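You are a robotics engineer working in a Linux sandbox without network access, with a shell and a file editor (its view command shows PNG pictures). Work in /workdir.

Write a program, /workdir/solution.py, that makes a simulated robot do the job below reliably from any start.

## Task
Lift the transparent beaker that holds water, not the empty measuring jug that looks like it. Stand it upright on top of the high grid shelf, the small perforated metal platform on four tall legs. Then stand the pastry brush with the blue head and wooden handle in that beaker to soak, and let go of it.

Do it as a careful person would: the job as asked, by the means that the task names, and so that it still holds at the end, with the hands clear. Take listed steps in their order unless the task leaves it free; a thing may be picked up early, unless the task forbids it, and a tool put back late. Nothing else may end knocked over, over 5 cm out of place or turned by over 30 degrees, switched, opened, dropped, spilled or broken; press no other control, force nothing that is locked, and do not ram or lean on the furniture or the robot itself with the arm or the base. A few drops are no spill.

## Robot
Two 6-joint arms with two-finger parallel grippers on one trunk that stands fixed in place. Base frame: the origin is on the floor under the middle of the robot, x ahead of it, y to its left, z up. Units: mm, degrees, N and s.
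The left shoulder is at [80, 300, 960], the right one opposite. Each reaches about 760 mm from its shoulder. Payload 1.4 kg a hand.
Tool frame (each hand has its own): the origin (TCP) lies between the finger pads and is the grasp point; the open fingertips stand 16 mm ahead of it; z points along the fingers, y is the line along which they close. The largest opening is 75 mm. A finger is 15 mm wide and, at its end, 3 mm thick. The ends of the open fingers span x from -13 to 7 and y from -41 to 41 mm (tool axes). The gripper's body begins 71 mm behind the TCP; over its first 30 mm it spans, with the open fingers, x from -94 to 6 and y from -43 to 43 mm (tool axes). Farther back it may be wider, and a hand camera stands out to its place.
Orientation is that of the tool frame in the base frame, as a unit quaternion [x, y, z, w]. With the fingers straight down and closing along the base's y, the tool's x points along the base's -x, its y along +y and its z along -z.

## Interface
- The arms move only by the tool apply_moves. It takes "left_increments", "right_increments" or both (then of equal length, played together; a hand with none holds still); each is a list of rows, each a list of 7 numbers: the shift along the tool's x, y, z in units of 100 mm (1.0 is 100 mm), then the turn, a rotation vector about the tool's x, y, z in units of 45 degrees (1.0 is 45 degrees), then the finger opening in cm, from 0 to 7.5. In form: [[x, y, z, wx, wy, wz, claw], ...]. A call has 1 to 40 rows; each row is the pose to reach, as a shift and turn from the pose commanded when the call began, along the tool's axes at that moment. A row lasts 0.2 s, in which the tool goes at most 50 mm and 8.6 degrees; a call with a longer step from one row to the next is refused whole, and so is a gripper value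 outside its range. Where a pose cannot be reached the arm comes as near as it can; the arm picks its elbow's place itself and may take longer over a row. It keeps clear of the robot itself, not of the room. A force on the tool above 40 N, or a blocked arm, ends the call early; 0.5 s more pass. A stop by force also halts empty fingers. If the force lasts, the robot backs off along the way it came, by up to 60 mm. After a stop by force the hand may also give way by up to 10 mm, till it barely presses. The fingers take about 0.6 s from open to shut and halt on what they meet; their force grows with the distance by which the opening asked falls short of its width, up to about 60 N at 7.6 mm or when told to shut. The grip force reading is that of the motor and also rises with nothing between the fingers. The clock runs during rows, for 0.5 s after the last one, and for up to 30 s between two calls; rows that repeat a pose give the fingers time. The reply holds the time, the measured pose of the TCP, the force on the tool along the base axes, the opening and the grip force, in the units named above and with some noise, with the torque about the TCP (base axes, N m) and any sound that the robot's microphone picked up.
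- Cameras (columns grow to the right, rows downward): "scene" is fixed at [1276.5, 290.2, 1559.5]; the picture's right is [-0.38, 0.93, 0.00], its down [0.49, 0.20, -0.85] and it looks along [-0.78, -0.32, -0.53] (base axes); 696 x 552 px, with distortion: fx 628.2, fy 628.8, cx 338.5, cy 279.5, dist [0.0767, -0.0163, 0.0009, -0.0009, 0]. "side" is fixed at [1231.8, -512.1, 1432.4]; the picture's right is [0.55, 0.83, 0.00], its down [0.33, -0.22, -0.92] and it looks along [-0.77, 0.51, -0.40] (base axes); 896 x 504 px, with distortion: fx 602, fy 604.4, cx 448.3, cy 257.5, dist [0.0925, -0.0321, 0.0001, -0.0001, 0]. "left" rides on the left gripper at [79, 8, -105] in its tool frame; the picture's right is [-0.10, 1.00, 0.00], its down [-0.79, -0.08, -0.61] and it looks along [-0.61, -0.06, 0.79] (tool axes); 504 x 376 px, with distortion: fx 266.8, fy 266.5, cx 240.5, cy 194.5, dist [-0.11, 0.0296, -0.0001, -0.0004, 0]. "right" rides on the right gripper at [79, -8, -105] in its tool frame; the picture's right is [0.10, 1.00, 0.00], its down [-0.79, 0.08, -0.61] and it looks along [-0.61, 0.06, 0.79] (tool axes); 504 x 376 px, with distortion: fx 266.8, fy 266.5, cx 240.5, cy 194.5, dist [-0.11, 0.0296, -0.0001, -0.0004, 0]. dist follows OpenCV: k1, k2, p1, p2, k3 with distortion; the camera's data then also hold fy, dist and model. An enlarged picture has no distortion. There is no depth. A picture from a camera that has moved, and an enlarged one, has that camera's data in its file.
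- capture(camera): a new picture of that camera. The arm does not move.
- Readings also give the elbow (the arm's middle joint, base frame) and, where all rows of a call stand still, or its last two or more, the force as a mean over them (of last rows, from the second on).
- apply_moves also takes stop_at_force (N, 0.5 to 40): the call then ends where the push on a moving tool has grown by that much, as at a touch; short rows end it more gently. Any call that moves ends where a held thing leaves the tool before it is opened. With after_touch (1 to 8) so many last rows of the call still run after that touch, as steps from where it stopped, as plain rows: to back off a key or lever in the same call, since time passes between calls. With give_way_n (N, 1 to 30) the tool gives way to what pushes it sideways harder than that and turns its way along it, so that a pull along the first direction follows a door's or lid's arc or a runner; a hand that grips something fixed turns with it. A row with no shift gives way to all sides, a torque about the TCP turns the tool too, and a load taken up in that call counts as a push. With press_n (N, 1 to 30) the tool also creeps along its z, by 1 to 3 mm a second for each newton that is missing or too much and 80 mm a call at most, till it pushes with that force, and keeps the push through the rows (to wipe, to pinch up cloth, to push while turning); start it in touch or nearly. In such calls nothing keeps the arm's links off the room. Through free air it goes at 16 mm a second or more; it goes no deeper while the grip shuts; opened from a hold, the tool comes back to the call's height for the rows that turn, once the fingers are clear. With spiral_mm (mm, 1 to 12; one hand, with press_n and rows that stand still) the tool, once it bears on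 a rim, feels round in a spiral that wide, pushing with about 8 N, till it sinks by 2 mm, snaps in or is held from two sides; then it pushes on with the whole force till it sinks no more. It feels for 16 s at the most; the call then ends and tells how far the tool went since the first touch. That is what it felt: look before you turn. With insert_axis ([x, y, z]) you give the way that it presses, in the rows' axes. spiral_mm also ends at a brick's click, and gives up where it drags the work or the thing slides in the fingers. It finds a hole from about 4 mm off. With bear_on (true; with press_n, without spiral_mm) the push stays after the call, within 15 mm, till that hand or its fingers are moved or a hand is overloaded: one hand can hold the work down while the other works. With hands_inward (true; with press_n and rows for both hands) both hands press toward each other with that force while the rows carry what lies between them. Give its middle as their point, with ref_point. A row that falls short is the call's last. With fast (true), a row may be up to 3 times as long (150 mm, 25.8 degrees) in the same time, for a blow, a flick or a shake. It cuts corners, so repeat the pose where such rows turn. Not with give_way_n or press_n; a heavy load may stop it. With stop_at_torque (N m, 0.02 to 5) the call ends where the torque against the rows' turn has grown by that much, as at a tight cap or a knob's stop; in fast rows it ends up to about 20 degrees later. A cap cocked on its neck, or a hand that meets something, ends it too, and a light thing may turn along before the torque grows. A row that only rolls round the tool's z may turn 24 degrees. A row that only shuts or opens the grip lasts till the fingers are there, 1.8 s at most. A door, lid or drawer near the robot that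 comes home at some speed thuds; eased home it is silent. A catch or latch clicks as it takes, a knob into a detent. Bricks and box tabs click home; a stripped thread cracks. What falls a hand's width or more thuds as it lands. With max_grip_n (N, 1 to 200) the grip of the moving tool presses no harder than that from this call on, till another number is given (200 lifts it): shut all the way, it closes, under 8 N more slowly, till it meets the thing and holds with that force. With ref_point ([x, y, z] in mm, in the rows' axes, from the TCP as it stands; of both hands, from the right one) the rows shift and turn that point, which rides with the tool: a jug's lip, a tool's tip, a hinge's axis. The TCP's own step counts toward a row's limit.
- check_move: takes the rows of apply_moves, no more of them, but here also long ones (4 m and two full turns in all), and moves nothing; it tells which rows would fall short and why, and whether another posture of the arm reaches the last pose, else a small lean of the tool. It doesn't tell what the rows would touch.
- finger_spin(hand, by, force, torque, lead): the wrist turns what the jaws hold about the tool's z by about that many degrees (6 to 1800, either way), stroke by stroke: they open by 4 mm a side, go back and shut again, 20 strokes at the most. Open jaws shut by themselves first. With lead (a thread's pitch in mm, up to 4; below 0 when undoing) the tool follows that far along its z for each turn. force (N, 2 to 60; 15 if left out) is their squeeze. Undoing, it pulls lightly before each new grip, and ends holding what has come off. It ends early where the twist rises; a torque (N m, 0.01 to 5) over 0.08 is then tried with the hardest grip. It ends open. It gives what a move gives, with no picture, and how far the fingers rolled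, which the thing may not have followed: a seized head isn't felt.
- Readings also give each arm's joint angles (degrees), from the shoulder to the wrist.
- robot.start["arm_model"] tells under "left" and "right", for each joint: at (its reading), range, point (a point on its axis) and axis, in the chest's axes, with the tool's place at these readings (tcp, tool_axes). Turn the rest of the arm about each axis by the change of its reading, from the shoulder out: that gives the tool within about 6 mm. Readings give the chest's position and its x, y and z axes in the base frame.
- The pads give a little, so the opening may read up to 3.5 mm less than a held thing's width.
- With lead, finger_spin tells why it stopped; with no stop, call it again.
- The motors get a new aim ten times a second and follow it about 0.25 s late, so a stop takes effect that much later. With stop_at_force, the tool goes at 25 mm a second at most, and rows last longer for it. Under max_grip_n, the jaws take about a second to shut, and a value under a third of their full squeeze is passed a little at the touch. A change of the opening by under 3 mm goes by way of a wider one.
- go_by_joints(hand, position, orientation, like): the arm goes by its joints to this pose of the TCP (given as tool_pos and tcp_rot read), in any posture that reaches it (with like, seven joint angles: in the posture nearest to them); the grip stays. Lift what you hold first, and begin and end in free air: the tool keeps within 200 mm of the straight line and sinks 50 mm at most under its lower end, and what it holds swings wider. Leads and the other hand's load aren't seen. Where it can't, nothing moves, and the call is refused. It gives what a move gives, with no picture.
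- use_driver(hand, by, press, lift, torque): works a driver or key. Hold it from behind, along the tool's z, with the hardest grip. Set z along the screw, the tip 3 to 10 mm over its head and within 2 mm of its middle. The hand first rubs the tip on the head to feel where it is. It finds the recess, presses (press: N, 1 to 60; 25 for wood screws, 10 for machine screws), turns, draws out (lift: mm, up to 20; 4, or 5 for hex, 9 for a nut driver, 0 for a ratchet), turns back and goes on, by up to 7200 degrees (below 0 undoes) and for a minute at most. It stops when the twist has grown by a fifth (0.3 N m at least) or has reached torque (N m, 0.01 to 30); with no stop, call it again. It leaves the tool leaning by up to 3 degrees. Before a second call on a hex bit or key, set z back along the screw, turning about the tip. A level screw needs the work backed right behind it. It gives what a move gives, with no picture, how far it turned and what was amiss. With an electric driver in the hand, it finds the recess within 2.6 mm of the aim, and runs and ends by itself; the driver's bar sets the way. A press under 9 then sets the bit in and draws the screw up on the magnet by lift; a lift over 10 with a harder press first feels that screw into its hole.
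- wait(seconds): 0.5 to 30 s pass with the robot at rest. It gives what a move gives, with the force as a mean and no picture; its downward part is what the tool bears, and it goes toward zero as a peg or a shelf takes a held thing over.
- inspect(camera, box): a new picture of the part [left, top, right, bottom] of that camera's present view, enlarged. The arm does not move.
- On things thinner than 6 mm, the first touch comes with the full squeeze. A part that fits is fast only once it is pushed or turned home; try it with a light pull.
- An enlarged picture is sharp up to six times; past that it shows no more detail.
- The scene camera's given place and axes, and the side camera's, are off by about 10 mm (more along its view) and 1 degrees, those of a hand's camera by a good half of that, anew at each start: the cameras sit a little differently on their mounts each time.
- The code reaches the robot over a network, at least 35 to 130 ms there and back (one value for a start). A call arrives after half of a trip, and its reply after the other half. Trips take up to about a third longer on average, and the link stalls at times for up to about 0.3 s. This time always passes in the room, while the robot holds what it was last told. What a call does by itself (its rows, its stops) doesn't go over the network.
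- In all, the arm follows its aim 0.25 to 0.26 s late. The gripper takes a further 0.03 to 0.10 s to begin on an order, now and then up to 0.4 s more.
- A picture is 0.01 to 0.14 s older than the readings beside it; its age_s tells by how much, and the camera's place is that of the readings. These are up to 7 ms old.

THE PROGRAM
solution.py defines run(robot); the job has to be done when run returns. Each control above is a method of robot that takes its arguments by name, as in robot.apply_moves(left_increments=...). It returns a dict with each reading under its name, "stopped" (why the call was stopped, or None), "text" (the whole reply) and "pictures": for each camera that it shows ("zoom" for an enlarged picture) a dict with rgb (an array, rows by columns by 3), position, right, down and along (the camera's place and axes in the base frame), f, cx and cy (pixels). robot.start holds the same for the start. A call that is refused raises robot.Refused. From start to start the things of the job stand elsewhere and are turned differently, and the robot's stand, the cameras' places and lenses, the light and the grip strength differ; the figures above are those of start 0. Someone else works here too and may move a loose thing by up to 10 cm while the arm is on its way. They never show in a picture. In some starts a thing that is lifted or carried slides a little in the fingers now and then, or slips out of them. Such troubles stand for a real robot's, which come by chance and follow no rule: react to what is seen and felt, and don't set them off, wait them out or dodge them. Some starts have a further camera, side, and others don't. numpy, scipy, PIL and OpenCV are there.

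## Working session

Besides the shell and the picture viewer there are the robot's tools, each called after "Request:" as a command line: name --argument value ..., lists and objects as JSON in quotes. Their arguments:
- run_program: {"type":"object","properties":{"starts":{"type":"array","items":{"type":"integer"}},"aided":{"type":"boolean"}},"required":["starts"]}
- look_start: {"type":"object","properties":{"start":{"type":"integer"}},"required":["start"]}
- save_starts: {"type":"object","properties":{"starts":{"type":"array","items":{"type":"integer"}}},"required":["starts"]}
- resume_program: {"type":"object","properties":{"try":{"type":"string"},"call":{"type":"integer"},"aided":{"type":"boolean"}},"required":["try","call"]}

Start 0 reads:
time: 0.0
left_tool_pos: [397.9, 299.3, 885.8]
left_tcp_rot: [0.006, 1.0, 0.003, 0.003]
left_force: [-0.5, -0.1, 0.5]
left_moment: [-0.01, 0.01, 0.02]
left_opening: 74.8
left_grasp_force: 0.0
left_joint angles: [0.3, 26.6, 0.0, 93.2, 59.9, 90.4, -0.3]
left_elbow: [197.2, 298.2, 1200.1]
right_tool_pos: [399.0, -300.8, 884.5]
right_tcp_rot: [0.0, 1.0, 0.004, 0.004]
right_force: [0.3, -1.3, 0.4]
right_moment: [0.03, -0.01, 0.04]
right_opening: 74.9
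right_grasp_force: 0.0
right_joint angles: [-0.3, 26.7, 0.0, 93.3, 59.5, 89.5, -0.3]
right_elbow: [198.3, -301.0, 1195.0]
chest position: [-0.0, -0.1, 960.0]
chest axes: [[1.0, 0.0, 0.0], [0.0, 1.0, 0.0], [0.0, 0.0, 1.0]]
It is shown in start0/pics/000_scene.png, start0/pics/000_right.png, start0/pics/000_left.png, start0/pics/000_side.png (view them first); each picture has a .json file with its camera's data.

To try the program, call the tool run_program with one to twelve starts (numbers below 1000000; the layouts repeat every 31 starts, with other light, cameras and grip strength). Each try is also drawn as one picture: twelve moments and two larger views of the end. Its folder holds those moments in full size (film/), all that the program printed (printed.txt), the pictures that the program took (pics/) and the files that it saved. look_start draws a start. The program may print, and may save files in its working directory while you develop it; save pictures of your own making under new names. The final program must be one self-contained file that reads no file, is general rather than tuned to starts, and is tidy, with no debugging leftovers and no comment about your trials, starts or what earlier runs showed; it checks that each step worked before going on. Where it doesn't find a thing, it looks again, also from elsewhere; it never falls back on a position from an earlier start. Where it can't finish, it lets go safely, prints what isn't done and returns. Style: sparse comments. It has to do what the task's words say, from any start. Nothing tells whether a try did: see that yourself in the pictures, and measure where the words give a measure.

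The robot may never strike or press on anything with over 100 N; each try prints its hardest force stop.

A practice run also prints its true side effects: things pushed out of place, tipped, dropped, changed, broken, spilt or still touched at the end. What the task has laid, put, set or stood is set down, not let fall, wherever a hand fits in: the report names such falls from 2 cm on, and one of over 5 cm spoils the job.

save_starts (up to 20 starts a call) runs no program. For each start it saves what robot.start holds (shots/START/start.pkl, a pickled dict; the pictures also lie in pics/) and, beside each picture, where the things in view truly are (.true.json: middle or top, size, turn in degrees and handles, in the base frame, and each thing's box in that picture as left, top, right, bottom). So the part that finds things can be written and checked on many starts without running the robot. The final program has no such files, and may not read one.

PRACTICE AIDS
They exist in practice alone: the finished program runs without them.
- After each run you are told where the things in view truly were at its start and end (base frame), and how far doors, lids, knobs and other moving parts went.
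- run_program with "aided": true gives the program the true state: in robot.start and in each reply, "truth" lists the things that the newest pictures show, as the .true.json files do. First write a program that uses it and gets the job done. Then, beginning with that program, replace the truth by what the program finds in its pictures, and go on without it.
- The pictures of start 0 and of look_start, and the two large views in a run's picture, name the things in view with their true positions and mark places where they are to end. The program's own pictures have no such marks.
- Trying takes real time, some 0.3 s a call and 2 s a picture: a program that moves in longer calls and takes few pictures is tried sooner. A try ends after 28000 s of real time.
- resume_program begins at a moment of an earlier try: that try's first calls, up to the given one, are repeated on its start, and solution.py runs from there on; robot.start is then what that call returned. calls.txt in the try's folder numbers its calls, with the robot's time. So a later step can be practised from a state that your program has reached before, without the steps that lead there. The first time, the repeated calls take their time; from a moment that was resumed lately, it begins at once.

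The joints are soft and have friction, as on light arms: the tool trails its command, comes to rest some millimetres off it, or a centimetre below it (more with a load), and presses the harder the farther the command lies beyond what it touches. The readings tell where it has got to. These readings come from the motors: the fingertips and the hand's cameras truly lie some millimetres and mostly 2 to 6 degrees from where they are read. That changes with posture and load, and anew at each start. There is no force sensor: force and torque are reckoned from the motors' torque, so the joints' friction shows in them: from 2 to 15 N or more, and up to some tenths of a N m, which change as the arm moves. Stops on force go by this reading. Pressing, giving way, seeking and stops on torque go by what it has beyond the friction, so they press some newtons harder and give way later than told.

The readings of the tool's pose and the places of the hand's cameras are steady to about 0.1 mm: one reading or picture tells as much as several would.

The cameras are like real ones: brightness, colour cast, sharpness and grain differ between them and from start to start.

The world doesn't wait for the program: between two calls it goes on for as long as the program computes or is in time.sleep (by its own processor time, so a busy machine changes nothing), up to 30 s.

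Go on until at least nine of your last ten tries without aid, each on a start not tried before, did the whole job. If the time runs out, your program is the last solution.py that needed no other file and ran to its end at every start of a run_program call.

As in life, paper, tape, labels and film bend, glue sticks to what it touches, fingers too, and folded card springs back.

```bash
cd /workdir; ls -laR . | head -60; cat start0/pics/*.json; nproc; free -g; python3 -V; pip list 2>/dev/null
```

```text
.:
total 16
drwxr-xr-x  4 agent agent 4096 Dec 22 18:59 .
drwxr-xr-x 22 root  root  4096 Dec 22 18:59 ..
drwxr-xr-x  2 agent agent 4096 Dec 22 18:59 pics
drwxr-xr-x  3 agent agent 4096 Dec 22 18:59 start0

./pics:
total 8
drwxr-xr-x 2 agent agent 4096 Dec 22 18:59 .
drwxr-xr-x 4 agent agent 4096 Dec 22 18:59 ..

./start0:
total 12
drwxr-xr-x 3 agent agent 4096 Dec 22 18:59 .
drwxr-xr-x 4 agent agent 4096 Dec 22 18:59 ..
drwxr-xr-x 2 agent agent 4096 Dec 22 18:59 pics

./start0/pics:
total 1500
drwxr-xr-x 2 agent agent   4096 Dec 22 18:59 .
drwxr-xr-x 3 agent agent   4096 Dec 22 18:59 ..
-rw-r--r-- 1 agent agent    273 Jan  1  1970 000_left.json
-rw-r--r-- 1 agent agent 216758 Jan  1  1970 000_left.png
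-rw-r--r-- 1 agent agent    274 Jan  1  1970 000_right.json
-rw-r--r-- 1 agent agent 234914 Jan  1  1970 000_right.png
-rw-r--r-- 1 agent agent    275 Jan  1  1970 000_scene.json
-rw-r--r-- 1 agent agent 474365 Jan  1  1970 000_scene.png
-rw-r--r-- 1 agent agent    275 Jan  1  1970 000_side.json
-rw-r--r-- 1 agent agent 580022 Jan  1  1970 000_side.png
{"position": [317.9, 308.5, 990.0], "right": [0.1092, 0.994, 0.0065], "down": [0.7816, -0.0898, 0.6174], "along": [0.6143, -0.0624, -0.7867], "f": 266.8, "cx": 240.5, "cy": 194.5, "fy": 266.5, "dist": [-0.11, 0.0296, -0.0001, -0.0004, 0], "model": "radial", "age_s": 0.038}{"position": [318.8, -308.9, 988.1], "right": [-0.0961, 0.9954, 0.0059], "down": [0.7806, 0.0718, 0.6208], "along": [0.6175, 0.0642, -0.7839], "f": 266.8, "cx": 240.5, "cy": 194.5, "fy": 266.5, "dist": [-0.11, 0.0296, -0.0001, -0.0004, 0], "model": "radial", "age_s": 0.048}{"position": [1276.5, 290.2, 1559.5], "right": [-0.3796, 0.9251, 0.0], "down": [0.4897, 0.201, -0.8484], "along": [-0.7849, -0.3221, -0.5294], "f": 628.2, "cx": 338.5, "cy": 279.5, "fy": 628.8, "dist": [0.0767, -0.0163, 0.0009, -0.0009, 0], "model": "radial", "age_s": 0.043}{"position": [1231.8, -512.1, 1432.4], "right": [0.5528, 0.8333, 0.0], "down": [0.3301, -0.219, -0.9182], "along": [-0.7651, 0.5076, -0.3962], "f": 602.0, "cx": 448.3, "cy": 257.5, "fy": 604.4, "dist": [0.0925, -0.0321, 0.0001, -0.0001, 0], "model": "radial", "age_s": 0.039}2
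               total        used        free      shared  buff/cache   available
Mem:               3           0           3           0           0           3
Swap:              0           0           0
Python 3.13.15
```

View /workdir/start0/pics/000_scene.png

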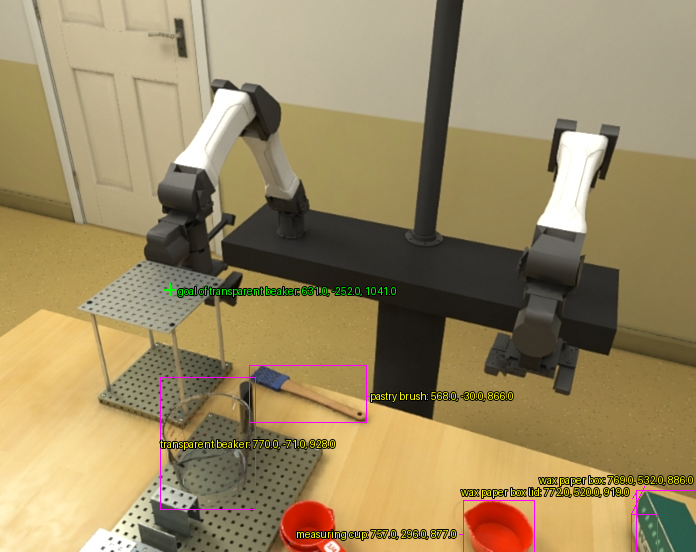

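View /workdir/start0/pics/000_side.png

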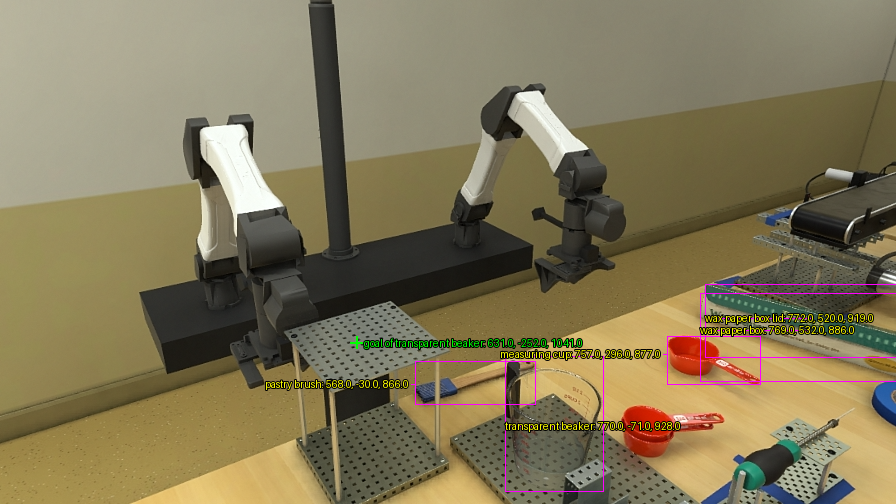

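View /workdir/start0/pics/000_left.png

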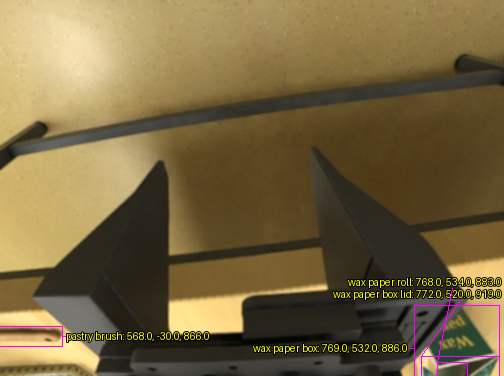

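View /workdir/start0/pics/000_right.png

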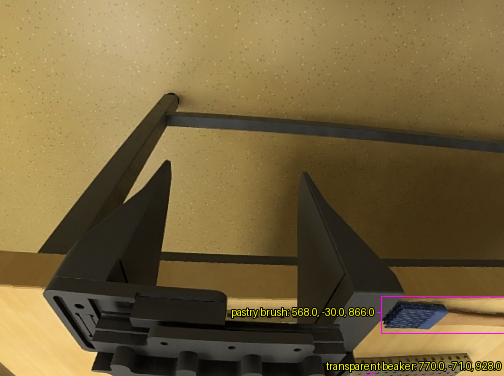

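Request:
save_starts --starts '[0,1,2,3,4,5,6,7,8,9,10,11,12,13,14,15,16,17,18,19]'

```text
shots/0: start.pkl, pics/000_scene.true.json, pics/000_right.true.json, pics/000_left.true.json, pics/000_side.true.json
shots/1: start.pkl, pics/000_scene.true.json, pics/000_right.true.json, pics/000_left.true.json, pics/000_side.true.json
shots/2: start.pkl, pics/000_scene.true.json, pics/000_right.true.json, pics/000_left.true.json, pics/000_side.true.json
shots/3: start.pkl, pics/000_scene.true.json, pics/000_right.true.json, pics/000_left.true.json, pics/000_side.true.json
shots/4: start.pkl, pics/000_scene.true.json, pics/000_right.true.json, pics/000_left.true.json, pics/000_side.true.json
shots/5: start.pkl, pics/000_scene.true.json, pics/000_right.true.json, pics/000_left.true.json, pics/000_side.true.json
shots/6: start.pkl, pics/000_scene.true.json, pics/000_right.true.json, pics/000_left.true.json, pics/000_side.true.json
shots/7: start.pkl, pics/000_scene.true.json, pics/000_right.true.json, pics/000_left.true.json, pics/000_side.true.json
shots/8: start.pkl, pics/000_scene.true.json, pics/000_right.true.json, pics/000_left.true.json, pics/000_side.true.json
shots/9: start.pkl, pics/000_scene.true.json, pics/000_right.true.json, pics/000_left.true.json, pics/000_side.true.json
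shots/10: start.pkl, pics/000_scene.true.json, pics/000_right.true.json, pics/000_left.true.json, pics/000_side.true.json
shots/11: start.pkl, pics/000_scene.true.json, pics/000_right.true.json, pics/000_left.true.json, pics/000_side.true.json
shots/12: start.pkl, pics/000_scene.true.json, pics/000_right.true.json, pics/000_left.true.json, pics/000_side.true.json
shots/13: start.pkl, pics/000_scene.true.json, pics/000_right.true.json, pics/000_left.true.json, pics/000_side.true.json
shots/14: start.pkl, pics/000_scene.true.json, pics/000_right.true.json, pics/000_left.true.json, pics/000_side.true.json
shots/15: start.pkl, pics/000_scene.true.json, pics/000_right.true.json, pics/000_left.true.json, pics/000_side.true.json
shots/16: start.pkl, pics/000_scene.true.json, pics/000_right.true.json, pics/000_left.true.json, pics/000_side.true.json
shots/17: start.pkl, pics/000_scene.true.json, pics/000_right.true.json, pics/000_left.true.json, pics/000_side.true.json
shots/18: start.pkl, pics/000_scene.true.json, pics/000_right.true.json, pics/000_left.true.json, pics/000_side.true.json
shots/19: start.pkl, pics/000_scene.true.json, pics/000_right.true.json, pics/000_left.true.json, pics/000_side.true.json
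```

```bash
cd /workdir; ls -R shots | head -40; python3 -c "
import numpy, scipy, cv2, PIL; print(numpy.__version__, scipy.__version__, cv2.__version__, PIL.__version__)"; python3 -c "help('modules')" 2>/dev/null | tail -60; which gcc g++ cc
```

```text
shots:
0
1
10
11
12
13
14
15
16
17
18
19
2
3
4
5
6
7
8
9

shots/0:
pics
start.pkl

shots/0/pics:
000_left.json
000_left.png
000_left.true.json
000_right.json
000_right.png
000_right.true.json
000_scene.json
000_scene.png
000_scene.true.json
000_side.json
000_side.png
000_side.true.json

2.3.5 1.16.1 4.12.0 12.3.0
_collections_abc    _tracemalloc        http                sre_parse
_colorize           _typing             idlelib             ssl
_compat_pickle      _uuid               imaplib             stat
_compression        _warnings           importlib           statistics
_contextvars        _weakref            importlib_resources string
_csv                _weakrefset         inspect             stringprep
_ctypes             _xxtestfuzz         io                  struct
_ctypes_test        _zoneinfo           ipaddress           subprocess
_curses             abc                 itertools           symtable
_curses_panel       absl                json                sys
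_datetime           antigravity         keyword             sysconfig
_dbm                argparse            linecache           syslog
_decimal            array               locale              tabnanny
_elementtree        ast                 logging             tarfile
_functools          asyncio             lzma                tempfile
_gdbm               atexit              mailbox             termios
_hashlib            base64              marshal             test
_heapq              bdb                 math                textwrap
_imp                binascii            mimetypes           this
_interpchannels     bisect              mmap                threading
_interpqueues       builtins            modulefinder        time
_interpreters       bz2                 mujoco              timeit
_io                 cProfile            multiprocessing     tkinter
_ios_support        calendar            netrc               token
_json               cmath               ntpath              tokenize
_locale             cmd                 nturl2path          tomllib
_lsprof             code                numbers             trace
_lzma               codecs              numpy               traceback
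_markupbase         codeop              opcode              tracemalloc
_md5                collections         operator            tty
_multibytecodec     colorsys            optparse            turtle
_multiprocessing    compileall          os                  turtledemo
_opcode             concurrent          pathlib             types
_opcode_metadata    configparser        pdb                 typing
_operator           contextlib          pickle              typing_extensions
_osx_support        contextvars         pickletools         unicodedata
_pickle             copy                pkgutil             unittest
_posixshmem         copyreg             platform            urllib
_posixsubprocess    csv                 plistlib            uuid
_py_abc             ctypes              poplib              venv
_pydatetime         curses              posix               warnings
_pydecimal          cv2                 posixpath           wave
_pyio               dataclasses         pprint              weakref
_pylong             datetime            profile             webbrowser
_pyrepl             dbm                 pstats              wsgiref
_queue              decimal             pty                 xml
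_random             difflib             pwd                 xmlrpc
_sha1               dis                 py_compile          xxlimited
_sha2               doctest             pyclbr              xxlimited_35
_sha3               email               pydoc               xxsubtype
_signal             encodings           pydoc_data          zipapp
_sitebuiltins       ensurepip           pyexpat             zipfile
_socket             enum                queue               zipimport
_sqlite3            errno               quopri              zipp
_sre                etils               random              zlib
_ssl                faulthandler        re                  zoneinfo

Enter any module name to get more help.  Or, type "modules spam" to search
for modules whose name or summary contain the string "spam".
which: no gcc in (/usr/local/sbin:/usr/local/bin:/usr/sbin:/usr/bin:/sbin:/bin)
which: no g++ in (/usr/local/sbin:/usr/local/bin:/usr/sbin:/usr/bin:/sbin:/bin)
which: no cc in (/usr/local/sbin:/usr/local/bin:/usr/sbin:/usr/bin:/sbin:/bin)
```

```bash
cd /workdir; cat shots/0/pics/000_scene.true.json; echo; python3 -c "
import pickle, pprint
s=pickle.load(open('shots/0/start.pkl','rb'))
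for k,v in s.items():
    if k=='pictures':
        for c,p in v.items(): print(c,{a:(b if a!='rgb' else b.shape) for a,b in p.items()})
    else: print(k, ':', pprint.pformat(v, width=200))
"
```

```text
{"time_s": 0.0, "things": [{"name": "transparent beaker", "centre": [770.0, -71.0, 928.0], "size": [169.0, 113.0, 110.0], "yaw": -4.0, "tilt": 0, "foot_top_z": [873.0, 983.0], "handles": [[697.0, -65.0, 941.0]], "box": [160, 377, 255, 509]}, {"name": "high grid shelf", "top": [631.0, -252.0, 1041.0], "size": [152.0, 152.0], "yaw": 0.0}, {"name": "pastry brush", "centre": [568.0, -30.0, 866.0], "size": [206.0, 36.0, 11.0], "yaw": -98.0, "tilt": 0, "foot_top_z": [860.0, 871.0], "handles": [[573.0, 8.0, 865.0]], "box": [249, 365, 366, 422]}, {"name": "measuring cup", "centre": [757.0, 296.0, 877.0], "size": [151.0, 83.0, 35.0], "yaw": 0.0, "tilt": 0, "foot_top_z": [860.0, 895.0], "box": [463, 500, 534, 563]}, {"name": "wax paper box lid", "centre": [772.0, 520.0, 919.0], "handles": [[779.0, 499.0, 906.0]], "moves": "turns", "axis": [-0.95, -0.32, 0.0], "pivot": [760.0, 556.0, 913.0], "now": 18.6, "shut_open": [0.0, 130.0], "box": [636, 490, 702, 567]}, {"name": "wax paper box", "centre": [769.0, 532.0, 886.0], "size": [322.0, 52.0, 52.0], "yaw": 18.0, "tilt": 0, "foot_top_z": [860.0, 912.0], "box": [631, 514, 657, 566]}, {"name": "wax paper roll", "centre": [768.0, 534.0, 883.0], "size": [302.0, 38.0, 38.0], "yaw": 18.0, "tilt": 7, "foot_top_z": [862.0, 904.0]}]}
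stopped : None
text : ('time: 0.0\n'
 'left_tool_pos: [397.9, 299.3, 885.8]\n'
 'left_tcp_rot: [0.006, 1.0, 0.003, 0.003]\n'
 'left_force: [-0.5, -0.1, 0.5]\n'
 'left_moment: [-0.01, 0.01, 0.02]\n'
 'left_opening: 74.8\n'
 'left_grasp_force: 0.0\n'
 'left_joint angles: [0.3, 26.6, 0.0, 93.2, 59.9, 90.4, -0.3]\n'
 'left_elbow: [197.2, 298.2, 1200.1]\n'
 'right_tool_pos: [399.0, -300.8, 884.5]\n'
 'right_tcp_rot: [0.0, 1.0, 0.004, 0.004]\n'
 'right_force: [0.3, -1.3, 0.4]\n'
 'right_moment: [0.03, -0.01, 0.04]\n'
 'right_opening: 74.9\n'
 'right_grasp_force: 0.0\n'
 'right_joint angles: [-0.3, 26.7, 0.0, 93.3, 59.5, 89.5, -0.3]\n'
 'right_elbow: [198.3, -301.0, 1195.0]\n'
 'chest position: [-0.0, -0.1, 960.0]\n'
 'chest axes: [[1.0, 0.0, 0.0], [0.0, 1.0, 0.0], [0.0, 0.0, 1.0]]')
time : 0.0
left_tool_pos : [397.9, 299.3, 885.8]
left_tcp_rot : [0.006, 1.0, 0.003, 0.003]
left_force : [-0.5, -0.1, 0.5]
left_moment : [-0.01, 0.01, 0.02]
left_opening : 74.8
left_grasp_force : 0.0
left_joint angles : [0.3, 26.6, 0.0, 93.2, 59.9, 90.4, -0.3]
left_elbow : [197.2, 298.2, 1200.1]
right_tool_pos : [399.0, -300.8, 884.5]
right_tcp_rot : [0.0, 1.0, 0.004, 0.004]
right_force : [0.3, -1.3, 0.4]
right_moment : [0.03, -0.01, 0.04]
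right_opening : 74.9
right_grasp_force : 0.0
right_joint angles : [-0.3, 26.7, 0.0, 93.3, 59.5, 89.5, -0.3]
right_elbow : [198.3, -301.0, 1195.0]
chest position : [-0.0, -0.1, 960.0]
chest axes : [[1.0, 0.0, 0.0], [0.0, 1.0, 0.0], [0.0, 0.0, 1.0]]
scene {'position': array([1276.5,  290.2, 1559.5]), 'right': array([-0.3796,  0.9251,  0.    ]), 'down': array([ 0.4897,  0.201 , -0.8484]), 'along': array([-0.7849, -0.3221, -0.5294]), 'f': 628.2, 'cx': 338.5, 'cy': 279.5, 'fy': 628.8, 'dist': array([ 0.0767, -0.0163,  0.0009, -0.0009,  0.    ]), 'model': 'radial', 'age_s': 0.043, 'rgb': (552, 696, 3)}
right {'position': array([ 318.8, -308.9,  988.1]), 'right': array([-0.0961,  0.9954,  0.0059]), 'down': array([0.7806, 0.0718, 0.6208]), 'along': array([ 0.6175,  0.0642, -0.7839]), 'f': 266.8, 'cx': 240.5, 'cy': 194.5, 'fy': 266.5, 'dist': array([-1.10e-01,  2.96e-02, -1.00e-04, -4.00e-04,  0.00e+00]), 'model': 'radial', 'age_s': 0.048, 'rgb': (376, 504, 3)}
left {'position': array([317.9, 308.5, 990. ]), 'right': array([0.1092, 0.994 , 0.0065]), 'down': array([ 0.7816, -0.0898,  0.6174]), 'along': array([ 0.6143, -0.0624, -0.7867]), 'f': 266.8, 'cx': 240.5, 'cy': 194.5, 'fy': 266.5, 'dist': array([-1.10e-01,  2.96e-02, -1.00e-04, -4.00e-04,  0.00e+00]), 'model': 'radial', 'age_s': 0.038, 'rgb': (376, 504, 3)}
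side {'position': array([1231.8, -512.1, 1432.4]), 'right': array([0.5528, 0.8333, 0.    ]), 'down': array([ 0.3301, -0.219 , -0.9182]), 'along': array([-0.7651,  0.5076, -0.3962]), 'f': 602.0, 'cx': 448.3, 'cy': 257.5, 'fy': 604.4, 'dist': array([ 0.0925, -0.0321,  0.0001, -0.0001,  0.    ]), 'model': 'radial', 'age_s': 0.039, 'rgb': (504, 896, 3)}
arm_model : {'left': {'at': [0.34, 26.58, 0.0, 93.23, 59.87, 90.36, -0.32],
          'axis': [[0.0, 0.0, -1.0], [0.0059, 1.0, 0.0], [0.0, 0.0, 0.0], [0.0059, 1.0, 0.0], [0.0059, 1.0, 0.0], [1.0, -0.0059, 0.0055], [-0.0056, -0.0063, 1.0]],
          'point': [[60.0, 300.0, -40.9], [80.0, 299.9, 0.0], [80.0, 299.9, 0.0], [198.1, 299.2, 236.1], [440.5, 297.7, 166.4], [480.4, 297.5, 92.6], [441.1, 298.0, 57.1]],
          'range': [[-148.0, 173.0], [-88.0, 118.0], [0.0, 0.0], [2.0, 175.0], [-88.0, 88.0], [2.0, 178.0], [-118.0, 118.0]],
          'slides': [False, False, False, False, False, False, False],
          'tcp': [397.9, 299.3, -74.2],
          'tool_axes': [[-0.9999, 0.0114, -0.0055], [0.0113, 0.9999, 0.0063], [0.0056, 0.0063, -1.0]]},
 'right': {'at': [-0.33, 26.73, 0.0, 93.28, 59.48, 89.55, -0.3],
           'axis': [[0.0, 0.0, 1.0], [0.0058, 1.0, 0.0], [0.0, 0.0, 0.0], [0.0058, 1.0, 0.0], [0.0058, 1.0, 0.0], [-0.9999, 0.0058, -0.0089], [0.009, 0.0078, -0.9999]],
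           'point': [[60.0, -300.0, -40.9], [80.0, -300.1, 0.0], [80.0, -300.1, 0.0], [198.7, -300.8, 235.8], [440.9, -302.2, 165.2], [481.1, -302.4, 91.6], [441.9, -301.9, 55.9]],
           'range': [[-148.0, 173.0], [-88.0, 118.0], [0.0, 0.0], [2.0, 175.0], [-88.0, 88.0], [2.0, 178.0], [-118.0, 118.0]],
           'slides': [False, False, False, False, False, False, False],
           'tcp': [399.0, -300.9, -75.5],
           'tool_axes': [[-1.0, 0.0005, -0.009], [0.0005, 1.0, 0.0078], [0.009, 0.0078, -0.9999]]}}
```

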